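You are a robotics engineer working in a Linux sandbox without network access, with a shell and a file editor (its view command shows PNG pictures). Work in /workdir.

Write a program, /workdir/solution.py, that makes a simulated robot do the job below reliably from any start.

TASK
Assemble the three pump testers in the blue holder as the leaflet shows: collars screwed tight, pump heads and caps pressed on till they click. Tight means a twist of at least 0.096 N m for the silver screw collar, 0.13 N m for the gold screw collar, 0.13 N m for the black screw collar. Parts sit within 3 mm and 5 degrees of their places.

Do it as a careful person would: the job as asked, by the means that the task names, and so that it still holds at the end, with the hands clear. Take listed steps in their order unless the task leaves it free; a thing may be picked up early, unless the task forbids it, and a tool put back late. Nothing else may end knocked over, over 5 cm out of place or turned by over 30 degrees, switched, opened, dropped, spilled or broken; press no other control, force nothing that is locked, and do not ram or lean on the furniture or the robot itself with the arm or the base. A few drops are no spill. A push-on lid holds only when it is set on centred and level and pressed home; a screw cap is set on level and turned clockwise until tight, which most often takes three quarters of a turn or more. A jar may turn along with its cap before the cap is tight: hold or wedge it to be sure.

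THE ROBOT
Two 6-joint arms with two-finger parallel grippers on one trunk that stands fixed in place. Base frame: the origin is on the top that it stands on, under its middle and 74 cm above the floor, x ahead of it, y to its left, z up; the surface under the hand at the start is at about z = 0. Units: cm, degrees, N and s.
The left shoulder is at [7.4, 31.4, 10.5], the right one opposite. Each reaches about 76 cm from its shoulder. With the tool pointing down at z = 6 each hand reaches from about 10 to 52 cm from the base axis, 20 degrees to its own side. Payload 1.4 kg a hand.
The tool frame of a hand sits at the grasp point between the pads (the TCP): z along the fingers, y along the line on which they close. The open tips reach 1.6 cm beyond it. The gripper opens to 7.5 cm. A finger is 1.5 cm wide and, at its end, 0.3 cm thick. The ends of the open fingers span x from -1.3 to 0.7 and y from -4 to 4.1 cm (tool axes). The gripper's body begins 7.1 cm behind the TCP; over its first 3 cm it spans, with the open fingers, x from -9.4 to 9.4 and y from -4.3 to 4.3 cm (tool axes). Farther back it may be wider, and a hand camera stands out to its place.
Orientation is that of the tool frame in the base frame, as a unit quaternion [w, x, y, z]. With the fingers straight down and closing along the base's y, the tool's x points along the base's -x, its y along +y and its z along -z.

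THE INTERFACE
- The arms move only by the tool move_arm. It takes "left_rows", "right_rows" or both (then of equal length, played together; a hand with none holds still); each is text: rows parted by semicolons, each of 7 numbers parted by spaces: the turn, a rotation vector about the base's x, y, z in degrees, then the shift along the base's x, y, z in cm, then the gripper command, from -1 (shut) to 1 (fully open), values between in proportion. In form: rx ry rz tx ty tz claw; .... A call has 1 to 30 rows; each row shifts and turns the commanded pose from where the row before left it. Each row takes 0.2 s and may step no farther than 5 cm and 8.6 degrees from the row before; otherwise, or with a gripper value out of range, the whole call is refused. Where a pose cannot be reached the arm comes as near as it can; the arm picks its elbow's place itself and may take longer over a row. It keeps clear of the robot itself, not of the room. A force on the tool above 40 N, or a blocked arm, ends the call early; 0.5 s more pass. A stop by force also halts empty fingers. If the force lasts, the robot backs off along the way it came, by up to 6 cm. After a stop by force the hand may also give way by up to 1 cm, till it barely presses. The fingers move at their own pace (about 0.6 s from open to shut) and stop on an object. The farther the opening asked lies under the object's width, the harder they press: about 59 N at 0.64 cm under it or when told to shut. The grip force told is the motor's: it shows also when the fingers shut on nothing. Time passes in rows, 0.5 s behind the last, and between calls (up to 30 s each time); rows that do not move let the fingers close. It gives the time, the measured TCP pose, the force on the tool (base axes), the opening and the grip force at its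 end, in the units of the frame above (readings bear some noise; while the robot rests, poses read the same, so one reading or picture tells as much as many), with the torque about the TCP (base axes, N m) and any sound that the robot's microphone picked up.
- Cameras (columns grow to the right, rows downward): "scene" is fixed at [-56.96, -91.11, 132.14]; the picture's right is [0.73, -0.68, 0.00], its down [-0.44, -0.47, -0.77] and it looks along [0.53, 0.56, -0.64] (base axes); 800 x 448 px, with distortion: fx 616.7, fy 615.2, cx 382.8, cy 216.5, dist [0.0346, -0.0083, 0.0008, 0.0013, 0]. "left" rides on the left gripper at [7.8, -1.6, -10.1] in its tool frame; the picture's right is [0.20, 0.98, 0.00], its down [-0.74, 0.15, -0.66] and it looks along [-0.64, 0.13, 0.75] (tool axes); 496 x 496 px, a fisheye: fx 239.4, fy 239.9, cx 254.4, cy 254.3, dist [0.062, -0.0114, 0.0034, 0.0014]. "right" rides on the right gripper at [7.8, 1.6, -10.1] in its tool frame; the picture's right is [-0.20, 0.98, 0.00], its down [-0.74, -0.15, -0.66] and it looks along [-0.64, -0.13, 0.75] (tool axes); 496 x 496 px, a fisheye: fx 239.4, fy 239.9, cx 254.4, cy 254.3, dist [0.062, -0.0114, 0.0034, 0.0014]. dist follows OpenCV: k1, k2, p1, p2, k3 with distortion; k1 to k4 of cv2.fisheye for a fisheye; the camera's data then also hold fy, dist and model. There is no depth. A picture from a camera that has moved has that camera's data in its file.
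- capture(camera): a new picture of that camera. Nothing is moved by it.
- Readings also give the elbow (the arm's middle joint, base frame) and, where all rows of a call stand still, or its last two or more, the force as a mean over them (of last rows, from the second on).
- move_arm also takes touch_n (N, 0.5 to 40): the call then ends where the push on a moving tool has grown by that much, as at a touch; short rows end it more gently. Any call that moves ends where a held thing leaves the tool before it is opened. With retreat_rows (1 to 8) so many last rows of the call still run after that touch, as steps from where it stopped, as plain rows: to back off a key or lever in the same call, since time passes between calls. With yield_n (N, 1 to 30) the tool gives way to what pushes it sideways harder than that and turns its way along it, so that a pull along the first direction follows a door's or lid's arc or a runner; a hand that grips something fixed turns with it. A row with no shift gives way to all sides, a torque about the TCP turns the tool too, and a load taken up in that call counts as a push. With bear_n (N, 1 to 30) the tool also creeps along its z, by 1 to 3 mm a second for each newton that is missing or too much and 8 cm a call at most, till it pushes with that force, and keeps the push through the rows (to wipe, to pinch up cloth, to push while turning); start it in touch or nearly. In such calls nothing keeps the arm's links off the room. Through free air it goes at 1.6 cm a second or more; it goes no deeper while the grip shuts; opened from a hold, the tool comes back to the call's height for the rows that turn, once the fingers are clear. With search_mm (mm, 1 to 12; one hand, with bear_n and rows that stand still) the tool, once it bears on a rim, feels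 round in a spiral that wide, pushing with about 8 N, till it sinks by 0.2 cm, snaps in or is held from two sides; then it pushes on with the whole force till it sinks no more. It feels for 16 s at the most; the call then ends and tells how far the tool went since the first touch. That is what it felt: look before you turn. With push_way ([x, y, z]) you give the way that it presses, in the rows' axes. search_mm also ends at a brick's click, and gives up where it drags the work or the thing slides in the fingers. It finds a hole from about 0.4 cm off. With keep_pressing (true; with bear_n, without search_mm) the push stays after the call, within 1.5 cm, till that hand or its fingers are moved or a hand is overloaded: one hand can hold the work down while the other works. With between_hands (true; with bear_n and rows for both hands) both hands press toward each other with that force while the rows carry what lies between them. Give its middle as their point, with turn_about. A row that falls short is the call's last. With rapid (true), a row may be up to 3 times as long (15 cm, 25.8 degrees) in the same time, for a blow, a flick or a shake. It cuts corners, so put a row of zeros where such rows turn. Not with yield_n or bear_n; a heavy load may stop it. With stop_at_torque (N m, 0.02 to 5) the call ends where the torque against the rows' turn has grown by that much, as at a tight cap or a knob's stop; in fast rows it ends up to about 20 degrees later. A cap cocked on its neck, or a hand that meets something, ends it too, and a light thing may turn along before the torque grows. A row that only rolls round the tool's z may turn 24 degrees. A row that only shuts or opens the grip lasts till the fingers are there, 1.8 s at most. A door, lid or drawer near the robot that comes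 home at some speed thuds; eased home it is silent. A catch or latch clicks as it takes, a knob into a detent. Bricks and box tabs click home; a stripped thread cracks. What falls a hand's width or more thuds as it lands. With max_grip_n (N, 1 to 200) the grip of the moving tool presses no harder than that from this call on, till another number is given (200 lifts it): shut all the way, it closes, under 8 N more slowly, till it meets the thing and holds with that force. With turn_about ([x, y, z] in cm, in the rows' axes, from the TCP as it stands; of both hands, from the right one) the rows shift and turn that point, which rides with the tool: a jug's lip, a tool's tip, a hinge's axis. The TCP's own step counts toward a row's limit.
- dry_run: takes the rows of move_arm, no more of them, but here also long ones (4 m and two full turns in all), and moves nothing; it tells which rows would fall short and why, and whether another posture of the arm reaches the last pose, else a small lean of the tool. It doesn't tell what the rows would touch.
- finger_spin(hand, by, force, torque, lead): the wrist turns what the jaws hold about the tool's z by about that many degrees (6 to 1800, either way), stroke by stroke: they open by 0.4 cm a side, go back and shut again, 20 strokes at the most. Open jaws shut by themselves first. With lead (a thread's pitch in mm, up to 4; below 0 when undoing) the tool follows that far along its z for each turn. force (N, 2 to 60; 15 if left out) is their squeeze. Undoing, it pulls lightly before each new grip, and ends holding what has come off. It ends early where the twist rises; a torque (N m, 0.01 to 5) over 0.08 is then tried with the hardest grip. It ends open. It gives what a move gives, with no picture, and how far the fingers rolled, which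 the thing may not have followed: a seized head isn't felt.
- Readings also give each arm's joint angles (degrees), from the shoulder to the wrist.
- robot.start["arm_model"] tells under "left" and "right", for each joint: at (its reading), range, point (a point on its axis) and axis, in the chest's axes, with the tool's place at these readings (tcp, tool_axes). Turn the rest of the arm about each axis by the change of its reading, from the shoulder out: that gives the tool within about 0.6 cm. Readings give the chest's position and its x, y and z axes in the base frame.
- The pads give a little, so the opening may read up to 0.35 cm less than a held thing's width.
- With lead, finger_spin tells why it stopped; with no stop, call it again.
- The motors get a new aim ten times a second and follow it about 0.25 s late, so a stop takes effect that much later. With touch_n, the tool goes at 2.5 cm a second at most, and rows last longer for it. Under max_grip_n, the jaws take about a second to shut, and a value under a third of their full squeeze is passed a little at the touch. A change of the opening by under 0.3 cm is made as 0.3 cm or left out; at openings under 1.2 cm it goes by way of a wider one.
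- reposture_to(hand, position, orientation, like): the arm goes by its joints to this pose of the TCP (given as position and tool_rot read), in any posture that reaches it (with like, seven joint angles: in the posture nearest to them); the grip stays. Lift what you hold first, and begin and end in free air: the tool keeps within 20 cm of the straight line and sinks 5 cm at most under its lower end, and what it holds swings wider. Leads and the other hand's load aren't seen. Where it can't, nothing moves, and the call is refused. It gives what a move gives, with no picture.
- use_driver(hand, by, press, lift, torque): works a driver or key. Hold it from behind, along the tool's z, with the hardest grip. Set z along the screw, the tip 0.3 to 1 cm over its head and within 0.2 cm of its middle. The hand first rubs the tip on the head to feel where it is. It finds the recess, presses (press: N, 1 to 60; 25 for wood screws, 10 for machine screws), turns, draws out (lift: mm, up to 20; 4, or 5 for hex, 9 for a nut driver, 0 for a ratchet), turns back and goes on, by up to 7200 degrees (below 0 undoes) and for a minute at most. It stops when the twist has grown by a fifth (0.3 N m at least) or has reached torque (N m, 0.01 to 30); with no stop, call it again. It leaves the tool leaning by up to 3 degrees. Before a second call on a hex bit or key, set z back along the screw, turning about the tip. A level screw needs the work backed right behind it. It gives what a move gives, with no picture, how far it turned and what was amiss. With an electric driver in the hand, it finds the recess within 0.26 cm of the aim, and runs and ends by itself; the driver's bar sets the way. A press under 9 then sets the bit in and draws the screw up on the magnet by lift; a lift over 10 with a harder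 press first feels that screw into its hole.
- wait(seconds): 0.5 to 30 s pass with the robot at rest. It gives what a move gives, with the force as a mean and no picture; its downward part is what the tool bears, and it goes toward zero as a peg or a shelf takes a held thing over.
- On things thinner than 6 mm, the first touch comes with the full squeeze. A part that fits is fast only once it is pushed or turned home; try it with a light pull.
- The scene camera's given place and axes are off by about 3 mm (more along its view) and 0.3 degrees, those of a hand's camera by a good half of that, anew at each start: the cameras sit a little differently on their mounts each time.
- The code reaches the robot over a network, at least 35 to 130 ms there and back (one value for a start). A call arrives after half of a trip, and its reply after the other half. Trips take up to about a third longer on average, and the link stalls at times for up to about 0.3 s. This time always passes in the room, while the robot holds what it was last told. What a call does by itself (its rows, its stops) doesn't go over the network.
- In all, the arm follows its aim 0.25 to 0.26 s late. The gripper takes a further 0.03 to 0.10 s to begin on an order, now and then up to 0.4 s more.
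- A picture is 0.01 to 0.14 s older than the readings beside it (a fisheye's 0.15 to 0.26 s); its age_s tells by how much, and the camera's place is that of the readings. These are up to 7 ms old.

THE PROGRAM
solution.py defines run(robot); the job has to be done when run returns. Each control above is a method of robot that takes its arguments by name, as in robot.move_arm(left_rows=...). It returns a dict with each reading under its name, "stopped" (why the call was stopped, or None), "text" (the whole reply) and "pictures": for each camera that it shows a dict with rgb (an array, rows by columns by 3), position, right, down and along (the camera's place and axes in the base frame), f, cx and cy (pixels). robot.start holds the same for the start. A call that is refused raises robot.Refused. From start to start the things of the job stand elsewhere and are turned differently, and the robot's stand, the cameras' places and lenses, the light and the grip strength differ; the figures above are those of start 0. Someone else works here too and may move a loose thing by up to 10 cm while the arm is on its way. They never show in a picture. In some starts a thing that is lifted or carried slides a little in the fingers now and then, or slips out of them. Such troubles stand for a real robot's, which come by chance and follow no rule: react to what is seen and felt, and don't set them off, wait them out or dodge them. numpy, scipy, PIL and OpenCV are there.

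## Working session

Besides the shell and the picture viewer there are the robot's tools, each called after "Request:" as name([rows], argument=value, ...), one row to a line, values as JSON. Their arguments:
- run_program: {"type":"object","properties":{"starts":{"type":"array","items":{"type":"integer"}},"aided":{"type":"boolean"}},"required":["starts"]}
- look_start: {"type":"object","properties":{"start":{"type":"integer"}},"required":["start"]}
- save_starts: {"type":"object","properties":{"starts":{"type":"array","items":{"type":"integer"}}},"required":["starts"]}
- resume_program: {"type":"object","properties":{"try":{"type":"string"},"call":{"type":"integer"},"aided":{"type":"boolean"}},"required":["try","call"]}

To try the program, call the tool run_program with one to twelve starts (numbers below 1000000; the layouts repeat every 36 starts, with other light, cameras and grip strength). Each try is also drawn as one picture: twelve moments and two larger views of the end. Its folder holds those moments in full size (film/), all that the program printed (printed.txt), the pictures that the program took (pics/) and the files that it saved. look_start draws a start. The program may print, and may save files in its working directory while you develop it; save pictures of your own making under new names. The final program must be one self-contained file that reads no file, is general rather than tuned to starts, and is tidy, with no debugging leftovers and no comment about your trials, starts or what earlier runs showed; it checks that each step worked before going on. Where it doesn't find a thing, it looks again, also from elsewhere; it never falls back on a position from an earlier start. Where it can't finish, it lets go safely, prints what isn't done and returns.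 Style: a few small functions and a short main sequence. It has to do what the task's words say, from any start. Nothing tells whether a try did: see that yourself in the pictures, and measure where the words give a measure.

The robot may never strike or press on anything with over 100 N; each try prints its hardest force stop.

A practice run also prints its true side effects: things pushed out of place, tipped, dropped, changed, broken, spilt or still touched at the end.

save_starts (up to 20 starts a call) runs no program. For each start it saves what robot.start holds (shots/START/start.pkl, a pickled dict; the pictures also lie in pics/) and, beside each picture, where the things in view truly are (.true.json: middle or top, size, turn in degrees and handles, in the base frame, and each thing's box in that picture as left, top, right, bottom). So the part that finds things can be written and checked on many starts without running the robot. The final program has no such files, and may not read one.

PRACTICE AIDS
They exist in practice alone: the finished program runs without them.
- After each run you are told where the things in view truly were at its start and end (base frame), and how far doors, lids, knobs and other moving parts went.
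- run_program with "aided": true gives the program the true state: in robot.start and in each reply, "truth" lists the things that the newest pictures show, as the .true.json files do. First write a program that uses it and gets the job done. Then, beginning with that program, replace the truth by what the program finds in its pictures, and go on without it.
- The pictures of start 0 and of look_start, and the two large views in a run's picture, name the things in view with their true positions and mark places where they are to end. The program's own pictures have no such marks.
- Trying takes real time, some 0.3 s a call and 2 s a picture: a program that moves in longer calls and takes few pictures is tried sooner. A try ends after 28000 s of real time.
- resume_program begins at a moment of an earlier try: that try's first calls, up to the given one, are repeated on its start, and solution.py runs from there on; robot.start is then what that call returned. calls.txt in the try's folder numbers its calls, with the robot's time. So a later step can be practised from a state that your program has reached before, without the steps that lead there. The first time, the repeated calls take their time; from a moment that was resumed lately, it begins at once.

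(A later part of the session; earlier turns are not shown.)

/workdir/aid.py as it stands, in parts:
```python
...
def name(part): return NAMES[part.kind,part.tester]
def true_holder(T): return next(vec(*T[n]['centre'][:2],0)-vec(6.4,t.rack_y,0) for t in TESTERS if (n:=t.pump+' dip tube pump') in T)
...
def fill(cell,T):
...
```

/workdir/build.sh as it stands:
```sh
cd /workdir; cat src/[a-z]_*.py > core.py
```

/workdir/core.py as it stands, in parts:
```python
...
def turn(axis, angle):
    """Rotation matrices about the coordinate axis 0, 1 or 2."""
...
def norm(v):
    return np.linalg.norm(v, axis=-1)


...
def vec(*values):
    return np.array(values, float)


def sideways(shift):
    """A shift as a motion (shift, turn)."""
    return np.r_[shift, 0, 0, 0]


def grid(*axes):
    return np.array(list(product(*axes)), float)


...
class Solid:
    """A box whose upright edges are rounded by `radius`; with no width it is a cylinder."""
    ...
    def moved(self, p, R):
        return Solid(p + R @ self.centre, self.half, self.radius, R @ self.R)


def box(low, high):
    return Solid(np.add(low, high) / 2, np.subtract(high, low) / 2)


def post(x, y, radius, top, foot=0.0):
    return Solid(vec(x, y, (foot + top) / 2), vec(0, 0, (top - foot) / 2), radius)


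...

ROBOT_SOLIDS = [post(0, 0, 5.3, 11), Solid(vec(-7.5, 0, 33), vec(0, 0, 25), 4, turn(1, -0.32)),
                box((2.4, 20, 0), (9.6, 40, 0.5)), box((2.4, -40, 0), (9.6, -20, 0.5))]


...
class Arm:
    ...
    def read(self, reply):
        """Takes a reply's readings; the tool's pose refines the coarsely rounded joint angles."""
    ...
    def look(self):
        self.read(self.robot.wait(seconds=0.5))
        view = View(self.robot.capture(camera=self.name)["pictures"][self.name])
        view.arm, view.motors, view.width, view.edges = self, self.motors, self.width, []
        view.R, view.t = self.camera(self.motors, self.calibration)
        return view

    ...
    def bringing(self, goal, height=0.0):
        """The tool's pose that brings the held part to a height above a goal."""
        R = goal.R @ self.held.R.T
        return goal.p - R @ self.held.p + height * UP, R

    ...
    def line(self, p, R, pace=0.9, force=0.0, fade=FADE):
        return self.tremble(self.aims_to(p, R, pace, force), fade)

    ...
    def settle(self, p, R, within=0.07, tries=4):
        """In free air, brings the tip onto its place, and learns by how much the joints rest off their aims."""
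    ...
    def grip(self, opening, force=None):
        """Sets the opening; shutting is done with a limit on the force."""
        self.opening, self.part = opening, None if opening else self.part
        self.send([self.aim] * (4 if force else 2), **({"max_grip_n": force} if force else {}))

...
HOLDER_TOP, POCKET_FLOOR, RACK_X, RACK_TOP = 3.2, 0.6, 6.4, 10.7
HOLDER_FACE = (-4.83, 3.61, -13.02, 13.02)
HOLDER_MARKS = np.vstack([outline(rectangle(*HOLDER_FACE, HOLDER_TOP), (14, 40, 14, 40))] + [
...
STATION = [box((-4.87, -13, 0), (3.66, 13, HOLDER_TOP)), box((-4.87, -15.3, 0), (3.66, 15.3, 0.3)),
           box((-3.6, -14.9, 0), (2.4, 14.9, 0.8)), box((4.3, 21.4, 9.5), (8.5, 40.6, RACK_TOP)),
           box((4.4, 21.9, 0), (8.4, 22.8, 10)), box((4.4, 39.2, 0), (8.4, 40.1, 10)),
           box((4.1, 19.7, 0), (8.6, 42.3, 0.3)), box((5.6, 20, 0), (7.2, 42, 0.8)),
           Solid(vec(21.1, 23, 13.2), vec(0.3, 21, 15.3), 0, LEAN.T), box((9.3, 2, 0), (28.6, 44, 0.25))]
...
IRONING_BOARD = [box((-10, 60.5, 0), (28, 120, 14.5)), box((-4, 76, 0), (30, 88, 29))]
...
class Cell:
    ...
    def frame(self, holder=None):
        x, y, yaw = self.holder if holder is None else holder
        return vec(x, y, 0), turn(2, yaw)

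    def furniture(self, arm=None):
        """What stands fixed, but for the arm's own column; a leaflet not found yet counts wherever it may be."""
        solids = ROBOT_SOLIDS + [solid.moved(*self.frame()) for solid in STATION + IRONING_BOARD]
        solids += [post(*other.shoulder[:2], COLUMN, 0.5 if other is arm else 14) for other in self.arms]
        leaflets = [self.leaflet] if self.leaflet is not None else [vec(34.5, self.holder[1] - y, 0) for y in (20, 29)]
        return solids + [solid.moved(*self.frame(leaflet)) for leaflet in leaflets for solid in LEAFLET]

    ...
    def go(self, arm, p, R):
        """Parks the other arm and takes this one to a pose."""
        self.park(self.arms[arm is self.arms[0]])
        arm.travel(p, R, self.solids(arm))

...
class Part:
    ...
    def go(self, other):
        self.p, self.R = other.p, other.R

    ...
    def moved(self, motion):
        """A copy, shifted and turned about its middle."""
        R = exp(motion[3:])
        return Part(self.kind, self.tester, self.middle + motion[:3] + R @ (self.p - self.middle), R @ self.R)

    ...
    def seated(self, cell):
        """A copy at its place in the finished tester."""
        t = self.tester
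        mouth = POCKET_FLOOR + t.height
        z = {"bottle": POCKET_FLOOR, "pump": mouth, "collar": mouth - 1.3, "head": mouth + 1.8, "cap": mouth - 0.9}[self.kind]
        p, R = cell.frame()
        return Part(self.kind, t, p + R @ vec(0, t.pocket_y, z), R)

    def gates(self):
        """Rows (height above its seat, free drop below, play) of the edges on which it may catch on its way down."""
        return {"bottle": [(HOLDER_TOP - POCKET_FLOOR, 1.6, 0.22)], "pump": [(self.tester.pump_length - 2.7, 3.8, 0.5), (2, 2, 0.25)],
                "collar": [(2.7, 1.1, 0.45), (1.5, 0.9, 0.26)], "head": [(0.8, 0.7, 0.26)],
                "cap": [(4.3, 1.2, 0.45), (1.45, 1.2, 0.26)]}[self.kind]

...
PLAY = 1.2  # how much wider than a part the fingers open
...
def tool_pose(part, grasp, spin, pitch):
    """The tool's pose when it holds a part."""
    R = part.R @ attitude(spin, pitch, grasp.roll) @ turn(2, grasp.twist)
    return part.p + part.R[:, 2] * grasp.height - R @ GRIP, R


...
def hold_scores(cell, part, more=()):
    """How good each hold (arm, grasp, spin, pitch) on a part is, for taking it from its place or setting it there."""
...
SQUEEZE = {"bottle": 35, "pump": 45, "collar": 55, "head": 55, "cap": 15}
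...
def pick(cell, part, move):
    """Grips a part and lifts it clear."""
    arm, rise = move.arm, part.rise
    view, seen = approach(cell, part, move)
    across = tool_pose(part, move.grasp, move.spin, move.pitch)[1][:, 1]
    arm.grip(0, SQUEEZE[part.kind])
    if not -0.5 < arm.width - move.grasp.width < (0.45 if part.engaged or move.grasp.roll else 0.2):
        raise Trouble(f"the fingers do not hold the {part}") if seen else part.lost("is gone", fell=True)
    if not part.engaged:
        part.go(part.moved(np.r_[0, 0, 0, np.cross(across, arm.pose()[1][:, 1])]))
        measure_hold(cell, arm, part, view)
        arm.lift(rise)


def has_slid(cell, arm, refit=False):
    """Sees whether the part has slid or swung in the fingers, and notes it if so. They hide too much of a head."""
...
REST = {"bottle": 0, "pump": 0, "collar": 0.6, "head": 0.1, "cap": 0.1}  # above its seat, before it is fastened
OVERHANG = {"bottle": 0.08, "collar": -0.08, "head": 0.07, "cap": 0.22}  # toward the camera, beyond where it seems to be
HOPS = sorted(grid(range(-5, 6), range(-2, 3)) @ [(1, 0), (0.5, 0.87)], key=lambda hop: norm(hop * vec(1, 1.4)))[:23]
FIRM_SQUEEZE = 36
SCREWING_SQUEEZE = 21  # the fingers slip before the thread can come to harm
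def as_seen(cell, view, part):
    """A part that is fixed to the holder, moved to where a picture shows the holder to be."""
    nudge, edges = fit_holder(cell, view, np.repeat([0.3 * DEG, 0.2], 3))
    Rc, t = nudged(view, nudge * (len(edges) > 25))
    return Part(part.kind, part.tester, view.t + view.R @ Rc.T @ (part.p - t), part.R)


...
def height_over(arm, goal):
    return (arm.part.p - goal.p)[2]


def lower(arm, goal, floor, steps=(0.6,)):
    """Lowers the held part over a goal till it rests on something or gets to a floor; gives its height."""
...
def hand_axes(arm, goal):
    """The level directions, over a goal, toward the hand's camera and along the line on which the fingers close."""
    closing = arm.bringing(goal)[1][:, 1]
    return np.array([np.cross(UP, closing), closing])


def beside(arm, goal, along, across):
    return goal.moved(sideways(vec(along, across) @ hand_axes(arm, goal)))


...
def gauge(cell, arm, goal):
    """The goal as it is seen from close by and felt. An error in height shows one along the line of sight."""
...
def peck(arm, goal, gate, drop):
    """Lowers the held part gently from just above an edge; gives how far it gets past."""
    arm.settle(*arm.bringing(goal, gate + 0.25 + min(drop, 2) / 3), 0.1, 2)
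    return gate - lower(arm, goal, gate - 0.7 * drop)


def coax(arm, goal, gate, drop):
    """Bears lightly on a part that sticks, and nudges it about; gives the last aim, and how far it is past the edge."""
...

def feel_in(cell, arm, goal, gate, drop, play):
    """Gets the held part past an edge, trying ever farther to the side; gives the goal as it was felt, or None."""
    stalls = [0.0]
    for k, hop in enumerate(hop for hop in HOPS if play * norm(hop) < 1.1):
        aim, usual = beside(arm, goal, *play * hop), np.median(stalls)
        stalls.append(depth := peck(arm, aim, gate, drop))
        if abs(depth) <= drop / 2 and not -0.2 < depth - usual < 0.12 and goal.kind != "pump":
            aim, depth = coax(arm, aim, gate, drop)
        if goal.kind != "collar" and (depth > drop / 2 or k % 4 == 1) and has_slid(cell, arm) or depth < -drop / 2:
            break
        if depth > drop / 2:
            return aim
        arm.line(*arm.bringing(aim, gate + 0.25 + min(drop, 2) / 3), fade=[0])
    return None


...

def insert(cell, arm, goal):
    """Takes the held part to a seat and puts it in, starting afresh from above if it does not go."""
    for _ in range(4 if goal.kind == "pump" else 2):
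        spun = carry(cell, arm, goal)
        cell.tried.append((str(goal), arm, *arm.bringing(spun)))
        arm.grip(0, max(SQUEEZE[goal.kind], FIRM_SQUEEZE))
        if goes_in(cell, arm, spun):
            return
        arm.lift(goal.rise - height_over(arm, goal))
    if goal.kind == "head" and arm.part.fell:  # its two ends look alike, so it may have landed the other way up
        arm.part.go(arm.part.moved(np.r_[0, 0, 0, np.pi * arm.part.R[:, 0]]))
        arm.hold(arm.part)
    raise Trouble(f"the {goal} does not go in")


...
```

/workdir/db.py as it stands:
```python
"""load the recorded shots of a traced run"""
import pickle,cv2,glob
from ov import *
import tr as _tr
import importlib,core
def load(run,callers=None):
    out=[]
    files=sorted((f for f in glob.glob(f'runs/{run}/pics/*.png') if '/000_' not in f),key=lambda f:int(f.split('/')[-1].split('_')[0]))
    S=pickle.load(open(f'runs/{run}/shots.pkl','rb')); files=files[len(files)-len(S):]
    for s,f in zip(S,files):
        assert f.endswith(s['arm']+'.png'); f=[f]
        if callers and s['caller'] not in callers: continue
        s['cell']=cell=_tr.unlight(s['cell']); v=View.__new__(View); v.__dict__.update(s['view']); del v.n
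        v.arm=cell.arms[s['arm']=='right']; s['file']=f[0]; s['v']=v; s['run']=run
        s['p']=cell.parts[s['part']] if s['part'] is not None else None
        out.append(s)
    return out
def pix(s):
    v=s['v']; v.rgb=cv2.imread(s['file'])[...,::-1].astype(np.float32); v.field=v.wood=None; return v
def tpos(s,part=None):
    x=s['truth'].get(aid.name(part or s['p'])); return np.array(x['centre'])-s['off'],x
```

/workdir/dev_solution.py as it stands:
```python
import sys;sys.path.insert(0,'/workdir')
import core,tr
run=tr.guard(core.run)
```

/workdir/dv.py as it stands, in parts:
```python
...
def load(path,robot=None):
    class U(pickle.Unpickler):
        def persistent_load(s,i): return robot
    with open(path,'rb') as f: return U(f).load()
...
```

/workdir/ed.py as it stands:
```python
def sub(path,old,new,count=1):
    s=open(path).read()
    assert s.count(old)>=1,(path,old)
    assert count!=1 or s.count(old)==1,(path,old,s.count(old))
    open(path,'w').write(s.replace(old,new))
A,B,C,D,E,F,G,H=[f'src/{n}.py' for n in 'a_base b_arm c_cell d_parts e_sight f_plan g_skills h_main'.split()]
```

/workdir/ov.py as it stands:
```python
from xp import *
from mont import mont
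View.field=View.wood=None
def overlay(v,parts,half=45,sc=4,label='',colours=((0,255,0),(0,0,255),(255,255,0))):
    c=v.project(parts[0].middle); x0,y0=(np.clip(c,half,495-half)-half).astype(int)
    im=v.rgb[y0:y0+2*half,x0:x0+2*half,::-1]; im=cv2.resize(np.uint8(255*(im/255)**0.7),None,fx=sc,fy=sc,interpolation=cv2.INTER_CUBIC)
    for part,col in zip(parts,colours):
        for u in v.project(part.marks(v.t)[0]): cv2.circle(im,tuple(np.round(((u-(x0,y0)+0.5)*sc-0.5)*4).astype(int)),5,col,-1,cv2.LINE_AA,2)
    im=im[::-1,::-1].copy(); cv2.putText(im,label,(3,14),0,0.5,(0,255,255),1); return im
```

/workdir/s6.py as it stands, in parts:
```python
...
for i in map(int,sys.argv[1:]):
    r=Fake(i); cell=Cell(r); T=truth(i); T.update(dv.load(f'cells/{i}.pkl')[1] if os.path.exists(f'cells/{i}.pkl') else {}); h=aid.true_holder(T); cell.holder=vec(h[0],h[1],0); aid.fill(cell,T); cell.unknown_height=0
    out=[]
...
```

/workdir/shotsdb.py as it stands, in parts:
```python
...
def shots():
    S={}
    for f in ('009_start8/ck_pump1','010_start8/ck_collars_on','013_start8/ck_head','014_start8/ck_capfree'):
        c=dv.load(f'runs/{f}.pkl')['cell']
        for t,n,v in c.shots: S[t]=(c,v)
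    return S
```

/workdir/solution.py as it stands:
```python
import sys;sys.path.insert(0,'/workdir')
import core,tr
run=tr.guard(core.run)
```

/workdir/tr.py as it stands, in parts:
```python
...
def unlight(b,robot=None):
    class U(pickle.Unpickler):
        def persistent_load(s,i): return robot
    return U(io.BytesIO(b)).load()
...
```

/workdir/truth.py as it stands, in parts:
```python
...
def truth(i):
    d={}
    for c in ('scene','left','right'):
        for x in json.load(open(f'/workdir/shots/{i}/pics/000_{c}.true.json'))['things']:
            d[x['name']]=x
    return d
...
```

```bash
cd /workdir && cat > e1.py <<'EOF'
from ed import *
sub(A,'''ROBOT_SOLIDS = [post(0, 0, 5.3, 11), Solid(vec(-7.5, 0, 33), vec(0, 0, 25), 4, turn(1, -0.32)),
                box((2.4, 20, 0), (9.6, 40, 0.5)), box((2.4, -40, 0), (9.6, -20, 0.5))]
''','''STAND = [post(0, 0, 5.3, 11), Solid(vec(-7.5, 0, 33), vec(0, 0, 25), 4, turn(1, -0.32)),
         box((2.4, 20, 0), (9.6, 40, 0.5)), box((2.4, -40, 0), (9.6, -20, 0.5))]
''')
sub(C,'''HOLDER_FACE = (''','''HOLDER_AHEAD = 31.6  # of the middle of the robot's stand, which is bolted to the same table
HOLDER_FACE = (''')
sub(C,'''        solids = ROBOT_SOLIDS + [solid.moved(*self.frame()) for solid in STATION + IRONING_BOARD]
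''','''        solids = [solid.moved(vec(self.holder[0] - HOLDER_AHEAD, 0, 0), np.eye(3)) for solid in STAND]
        solids += [solid.moved(*self.frame()) for solid in STATION + IRONING_BOARD]
''')
sub(G,'''    across = tool_pose(part, move.grasp, move.spin, move.pitch)[1][:, 1]
    arm.grip(0, SQUEEZE[part.kind])
''','''    across = tool_pose(part, move.grasp, move.spin, move.pitch)[1][:, 1]
    arm.grip(0, SQUEEZE[part.kind])
    if part.kind == "collar" and part.on_table and arm.width > move.grasp.width + 0.15 and not move.grasp.roll:
        arm.grip(move.grasp.width + PLAY)  # they are on its flange, so it stands higher up the line of sight than thought
        part.go(part.moved(sideways(0.4 * (view.t - part.p) / (view.t - part.p)[2])))
        arm.settle(*tool_pose(part, move.grasp, move.spin, move.pitch), 0.12, 3)
        arm.grip(0, SQUEEZE[part.kind])
''')
# search by belief
sub(G,'''HOPS = sorted(grid(range(-5, 6), range(-2, 3)) @ [(1, 0), (0.5, 0.87)], key=lambda hop: norm(hop * vec(1, 1.4)))[:23]
''','''OFFSETS = 0.04 * grid(range(-30, 31), range(-20, 21)).reshape(61, 41, 2)  # of a seat from where it is seen: along, across
''')
s=open(G).read()
a=s.index('def feel_in('); b=s.index('def insert(')
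s=s[:a]+'''def feel_in(cell, arm, goal, belief, gate, drop, play):
    """Gets the held part past an edge; gives the goal as it was felt, or None.

    Each try goes where the seat is likeliest to be, and its outcome updates the belief about the seat's offset.
    """
    def passing(play):
        at = hand_axes(arm, goal) @ (arm.part.p - goal.p)
        return 0.9 / (1 + (norm(OFFSETS - at) / play) ** 4)

    stalls = [0.0]
    for k in range(18):
        chances = cv2.GaussianBlur(belief, (0, 0), 15 * play)
        aim, usual = beside(arm, goal, *OFFSETS.reshape(-1, 2)[chances.argmax()]), np.median(stalls)
        stalls.append(depth := peck(arm, aim, gate, drop))
        outcome = 1 - passing(play)
        if abs(depth) <= drop / 2 and not -0.2 < depth - usual < 0.12 and goal.kind != "pump":
            outcome = 0.5 + passing(1.5 * play) if depth > usual else outcome
            aim, depth = coax(arm, aim, gate, drop)
        if goal.kind != "collar" and (depth > drop / 2 or k % 4 == 1) and has_slid(cell, arm) or depth < -drop / 2:
            break
        belief *= passing(play) if depth > drop / 2 else outcome
        if depth > drop / 2:
            return aim
        arm.line(*arm.bringing(aim, gate + 0.25 + min(drop, 2) / 3), fade=[0])
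    return None


def goes_in(cell, arm, goal):
    """Lowers the held part into its seat; tells whether it has come to rest there."""
    rest, seen = REST[goal.kind], gauge(cell, arm, goal) if goal.kind != "pump" else None
    belief = (1 + norm(OFFSETS / vec(0.33 if goal.kind == "cap" else 0.24, 0.2)) ** 2) ** -2.0
    for gate in goal.gates():
        if goal.kind == "pump":
            arm.settle(*arm.bringing(goal, gate[0] + 0.9), 0.3, 2)
            seen = as_seen(cell, arm.look(), goal)
        if not (felt := feel_in(cell, arm, seen, belief, *gate)):
            return False
    if lower(arm, felt, rest - 0.8) > rest + 0.45:
        arm.line(*arm.bringing(felt, rest), 0.5, 8)
    return -0.6 < height_over(arm, felt) - rest < 0.9


'''+s[b:]
open(G,'w').write(s)
sub(D,'''        return {"bottle": [(HOLDER_TOP - POCKET_FLOOR, 1.6, 0.22)], "pump": [(self.tester.pump_length - 2.7, 3.8, 0.5), (2, 2, 0.25)],
                "collar": [(2.7, 1.1, 0.45), (1.5, 0.9, 0.26)], "head": [(0.8, 0.7, 0.26)],
                "cap": [(4.3, 1.2, 0.45), (1.45, 1.2, 0.26)]}[self.kind]''','''        return {"bottle": [(HOLDER_TOP - POCKET_FLOOR, 1.6, 0.18)], "pump": [(self.tester.pump_length - 2.7, 3.8, 0.6), (2, 2, 0.2)],
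                "collar": [(2.7, 1.1, 0.5), (1.5, 0.9, 0.18)], "head": [(0.8, 0.7, 0.2)],
                "cap": [(4.3, 1.2, 0.6), (1.45, 1.2, 0.19)]}[self.kind]''')
EOF
python3 e1.py && grep -n "ROBOT_SOLIDS\|HOPS" src/*.py *.py | grep -v "^core\|e1.py" | head; sh build.sh; cat truth.py | head -30; cat fake.py | head -40
```

```text
n3.py:18:    dr=[s.distance(c)-rad for s in ROBOT_SOLIDS[:2]]
pa1.py:93:sub(G,"HOPS = sorted(",'OVERHANG = {"bottle": 0.14, "collar": 0, "head": 0.07, "cap": 0.25}  # toward the camera, beyond where it seems to be\nHOPS = sorted(')
pa4.py:3:i=s.index('# What the controller keeps a hand out of'); j=s.index('ROBOT_SOLIDS =')
pa5.py:64:    for k, hop in enumerate(hop for hop in HOPS if play * norm(hop) < 1.1):
import json,pickle
def truth(i):
    d={}
    for c in ('scene','left','right'):
        for x in json.load(open(f'/workdir/shots/{i}/pics/000_{c}.true.json'))['things']:
            d[x['name']]=x
    return d
def start(i): return pickle.load(open(f'/workdir/shots/{i}/start.pkl','rb'))
"""kinematic stand-in robot for offline checks of the planning code"""
import numpy as np, copy
from core import *
from truth import start
class Fake:
    class Refused(Exception): pass
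    def __init__(s,i):
        s.start=start(i); s.q={}; s.clock=0; s.w={'left':7.5,'right':7.5}; s.rows=0
        for n in SIDE: s.q[n]=Arm(s,n).motors
        s.path={n:[] for n in SIDE}
    def reply(s):
        r=dict(stopped=None,text='',clock=round(s.clock,1))
        for n,side in SIDE.items():
            q=s.q[n].copy(); p,R=forward(vec(6,30*side,10.5),q)
            if side>0: q=(q-vec(0,0,0,0,np.pi,0))*vec(-1,1,1,1,-1,-1)
            r.update({n+'_position':p,n+'_width':s.w[n],n+'_contact_force':[0,0,0],n+'_moment':[0,0,0],n+'_joint angles':np.insert(q/DEG,2,0)})
        return r
    def move_arm(s,**k):
        for n,side in SIDE.items():
            if n+'_rows' in k:
                p,R=forward(vec(6,30*side,10.5),s.q[n])
                for row in k[n+'_rows'].split(';'):
                    v=np.array(row.split(),float); assert norm(v[:3])<=8.6 and norm(v[3:6])<=5,v
                    p=p+v[3:6]; R=exp(v[:3]*DEG)@R; s.clock+=0.2; s.w[n]=(v[6]+1)*3.75
                    s.q[n]=inverse(vec(6,30*side,10.5),p,R); s.path[n].append(s.q[n])
        s.clock+=0.6
        return s.reply()
    def wait(s,seconds): s.clock+=seconds; return s.reply()
    def capture(s,camera): return dict(pictures=s.start['pictures'])
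    def dry_run(s,**k):
        for n,side in SIDE.items():
            if n+'_rows' in k:
                p,R=forward(vec(6,30*side,10.5),s.q[n]); bad=[]
                for i,row in enumerate(k[n+'_rows'].split(';')):
                    v=np.array(row.split(),float); p=p+v[3:6]; R=exp(v[:3]*DEG)@R
                    q=inverse(vec(6,30*side,10.5),p,R)
                    if np.isfinite(q).all() and allowed_room(side,q[None],(v[6]+1)*3.75)[0]<0: bad.append(str(i+1))
        s.dry=getattr(s,'dry',0)+1
        return dict(text=f"left hand would fall short: row {', '.join(bad)} (row {bad[0]}: the arm would meet the robot's body; short by" if bad else 'every row is in reach')
```

```bash
cd /workdir && cat > e2.py <<'EOF'
from ed import *
s=open(G).read()
a=s.index('def feel_in('); b=s.index('def goes_in(')
s=s[:a]+'''def passing(arm, goal, play):
    """For each offset that a seat may have from the goal, the chance that the held part gets past its edge here."""
    return 0.9 / (1 + (norm(OFFSETS - hand_axes(arm, goal) @ (arm.part.p - goal.p)) / play) ** 4)


def feel_in(cell, arm, goal, belief, gate, drop, play):
    """Gets the held part past an edge; gives the goal as it was felt, or None.

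    Each try goes where the seat is likeliest to be, and its outcome updates the belief about the seat's offset.
    """
    stalls, drift = [0.0], np.zeros(2)
    for k in range(18):
        spot = OFFSETS.reshape(-1, 2)[cv2.GaussianBlur(belief, (0, 0), 15 * play).argmax()]
        aim, usual = beside(arm, goal, *spot - drift), np.median(stalls)
        stalls.append(depth := peck(arm, aim, gate, drop))
        outcome = 1 - passing(arm, goal, play)
        drift = np.clip(drift + 0.4 * (hand_axes(arm, goal) @ (arm.part.p - goal.p) - spot), -0.3, 0.3)
        if abs(depth) <= drop / 2 and not -0.2 < depth - usual < 0.12 and goal.kind != "pump":
            outcome = 0.5 + passing(arm, goal, 1.5 * play) if depth > usual and k else outcome
            aim, depth = coax(arm, aim, gate, drop)
        if goal.kind != "collar" and (depth > drop / 2 or k % 4 == 1) and has_slid(cell, arm) or depth < -drop / 2:
            break
        belief *= passing(arm, goal, play) if depth > drop / 2 else outcome
        if depth > drop / 2:
            return aim
        arm.line(*arm.bringing(aim, gate + 0.25 + min(drop, 2) / 3), fade=[0])
    return None


'''+s[b:]
open(G,'w').write(s)
EOF
python3 e2.py; sh build.sh
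cat > s13.py <<'EOF'
# simulate the search
from core import *
rng=np.random.default_rng(1)
HOPS = sorted(grid(range(-5, 6), range(-2, 3)) @ [(1, 0), (0.5, 0.87)], key=lambda hop: norm(hop * vec(1, 1.4)))[:23]
def trial(e,bias,mode,sx):
    belief=(1+norm(OFFSETS/vec(sx,0.2))**2)**-2.0; drift=np.zeros(2); play=0.18
    for k in range(23):
        if mode: spot=OFFSETS.reshape(-1,2)[cv2.GaussianBlur(belief,(0,0),15*play).argmax()]; aim=spot-drift
        else: aim=0.26*HOPS[k]
        at=aim+bias+rng.normal(0,0.06,2)
        if norm(at-e)<0.18+rng.normal(0,0.03): return k
        if mode:
            belief*=1-0.9/(1+(norm(OFFSETS-at)/play)**4); drift=np.clip(drift+0.4*(at-spot),-0.3,0.3)
    return 23
for sx,sd in((0.24,0.12),(0.33,0.22)):
  E=rng.standard_t(3,(600,2))*vec(sd,0.11); Bs=rng.normal(0,0.07,(600,2))
  for mode in(0,1):
    n=np.array([trial(e,b,mode,sx) for e,b in zip(E,Bs)]); print(sx,mode,n.mean().round(2),np.percentile(n,[50,75,90,95]),(n>=18).mean(),(n>=23).mean())
EOF
python3 s13.py
```

```text
0.24 0 3.89 [ 1.  4. 13. 23.] 0.07333333333333333 0.07166666666666667
0.24 1 2.45 [ 1.  3.  7. 11.] 0.025 0.02
0.33 0 5.36 [ 2.  8. 22. 23.] 0.11666666666666667 0.095
0.33 1 4.19 [ 2.  5. 13. 23.] 0.07 0.051666666666666666
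```

```bash
cd /workdir && cat > s14.py <<'EOF'
import db,os,sys
from db import *
from truth import truth
import dv
cal=[]
for r in sorted(glob.glob('runs/037_*')):
    S=pickle.load(open(r+'/shots.pkl','rb')); c=_tr.unlight(S[-1]['cell']); cal.append((c,S[-1]['off']))
np.set_printoptions(precision=2,suppress=True,linewidth=200)
print('off x',np.array([o[0] for c,o in cal]))
print('left  shift+off',np.array([c.arms[0].calibration[22]+o[0] for c,o in cal]))
print('right shift+off',np.array([c.arms[1].calibration[22]+o[0] for c,o in cal]))
for i in range(36):
    T=truth(i)
    if os.path.exists(f'cells/{i}.pkl'): T.update(dv.load(f'cells/{i}.pkl')[1])
    for r in glob.glob('runs/03[3-7]_start*'):
        if int(r.split('start')[1])%36==i and os.path.exists(r+'/shots.pkl'):
            S=pickle.load(open(r+'/shots.pkl','rb')); S=[s for s in S if s['caller']=='survey' and s['part'] is None]
            if S: T.update(S[-1]['truth'])
    near=[n for n,x in T.items() if x['centre'][0]<16 and any(k in n for k in('collar','head','cap','bottle'))]
    miss=[n for n in aid.NAMES.values() if n not in T]
    if miss: print(i,'missing',miss)
    for n in near:
        out=[]
        for c,off in cal:
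            TT={k:dict(x,centre=np.array(x['centre'])-off) for k,x in T.items()}
            h=aid.true_holder(TT); c.holder=vec(h[0],h[1],0); aid.fill(c,TT); c.unknown_height=0; c.tried=[]; c.leeway=LEEWAY
            for a in c.arms: a.part=None
            p=[p for p in c.parts if aid.name(p)==n][0]
            if p.kind!='bottle':
                for o in c.parts:
                    if KINDS.index(o.kind)<KINDS.index(p.kind): o.go(o.seated(c))
            out.append(hold_scores(c,p).max())
        if min(out)<0.6: print(i,n,np.array(T[n]['centre']),np.array(out),flush=True)
EOF
time python3 s14.py
```

```text
Traceback (most recent call last):
  File "/workdir/s14.py", line 7, in <module>
    S=pickle.load(open(r+'/shots.pkl','rb')); c=_tr.unlight(S[-1]['cell']); cal.append((c,S[-1]['off']))
                                                ^^^
NameError: name '_tr' is not defined. Did you mean: 'str'?

real	0m0.473s
user	0m0.593s
sys	0m0.051s
```

```bash
cd /workdir && sed -i 's/_tr\.unlight/db._tr.unlight/' s14.py && time python3 s14.py
```

```text
off x [-1.69  0.51  0.07  1.01  0.26  0.83 -0.07  0.05  0.73  0.26 -0.25 -0.09]
left  shift+off [-2.6   0.38  0.58  1.26 -0.22  1.34 -0.53  0.63  1.77 -0.67 -0.16 -0.72]
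right shift+off [-0.75  0.63 -0.44  0.76  0.74  0.32  0.39 -0.52 -0.3   1.19 -0.35  0.54]
6 foundation tester bottle [ 15.7 -29.5   4.6] [0.78 0.72 0.72 0.52 0.72 0.5  0.72 0.62 0.52 0.74 0.72 0.72]
6 black pump head [13.2 24.9  0.8] [0.77 0.54 0.49 0.52 0.48 0.46 0.55 0.56 0.49 0.6  0.61 0.62]
11 missing ['short dip tube pump']
12 black rimmed cap [ 13.4 -23.    1.8] [0.77 0.59 0.64 0.68 0.65 0.62 0.69 0.68 0.66 0.66 0.64 0.74]
21 gold pump head [10.9 19.6  0.8] [0.83 0.8  0.54 0.8  0.63 0.59 0.5  0.77 0.6  0.55 0.57 0.68]
24 missing ['short dip tube pump']
25 black pump head [14.2 26.7  0.8] [0.79 0.7  0.74 0.69 0.65 0.6  0.79 0.79 0.62 0.84 0.54 0.8 ]
26 silver pump head [11.4 23.7  0.8] [0.38 0.39 0.24 0.32 0.3  0.22 0.3  0.42 0.25 0.41 0.19 0.34]
28 silver pump head [14.1 32.3  0.8] [0.91 0.83 0.9  0.79 0.83 0.7  0.92 0.92 0.6  0.95 0.79 0.73]
30 missing ['long dip tube pump']
31 black pump head [12.9 26.7  0.8] [0.49 0.36 0.33 0.33 0.36 0.28 0.41 0.45 0.24 0.54 0.41 0.41]
Still running in the background as job /tmp/bash_jobs.1000/9dcfa25047f2 (pid 13714).
```

```bash
cd /workdir && kill -- -$(cat /tmp/bash_jobs.1000/9dcfa25047f2/pid); cat /tmp/bash_jobs.1000/9dcfa25047f2/stdout | tail -3; cp dev_solution.py solution.py; python3 -c "import solution"
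```

```text
28 silver pump head [14.1 32.3  0.8] [0.91 0.83 0.9  0.79 0.83 0.7  0.92 0.92 0.6  0.95 0.79 0.73]
30 missing ['long dip tube pump']
31 black pump head [12.9 26.7  0.8] [0.49 0.36 0.33 0.33 0.36 0.28 0.41 0.45 0.24 0.54 0.41 0.41]
```

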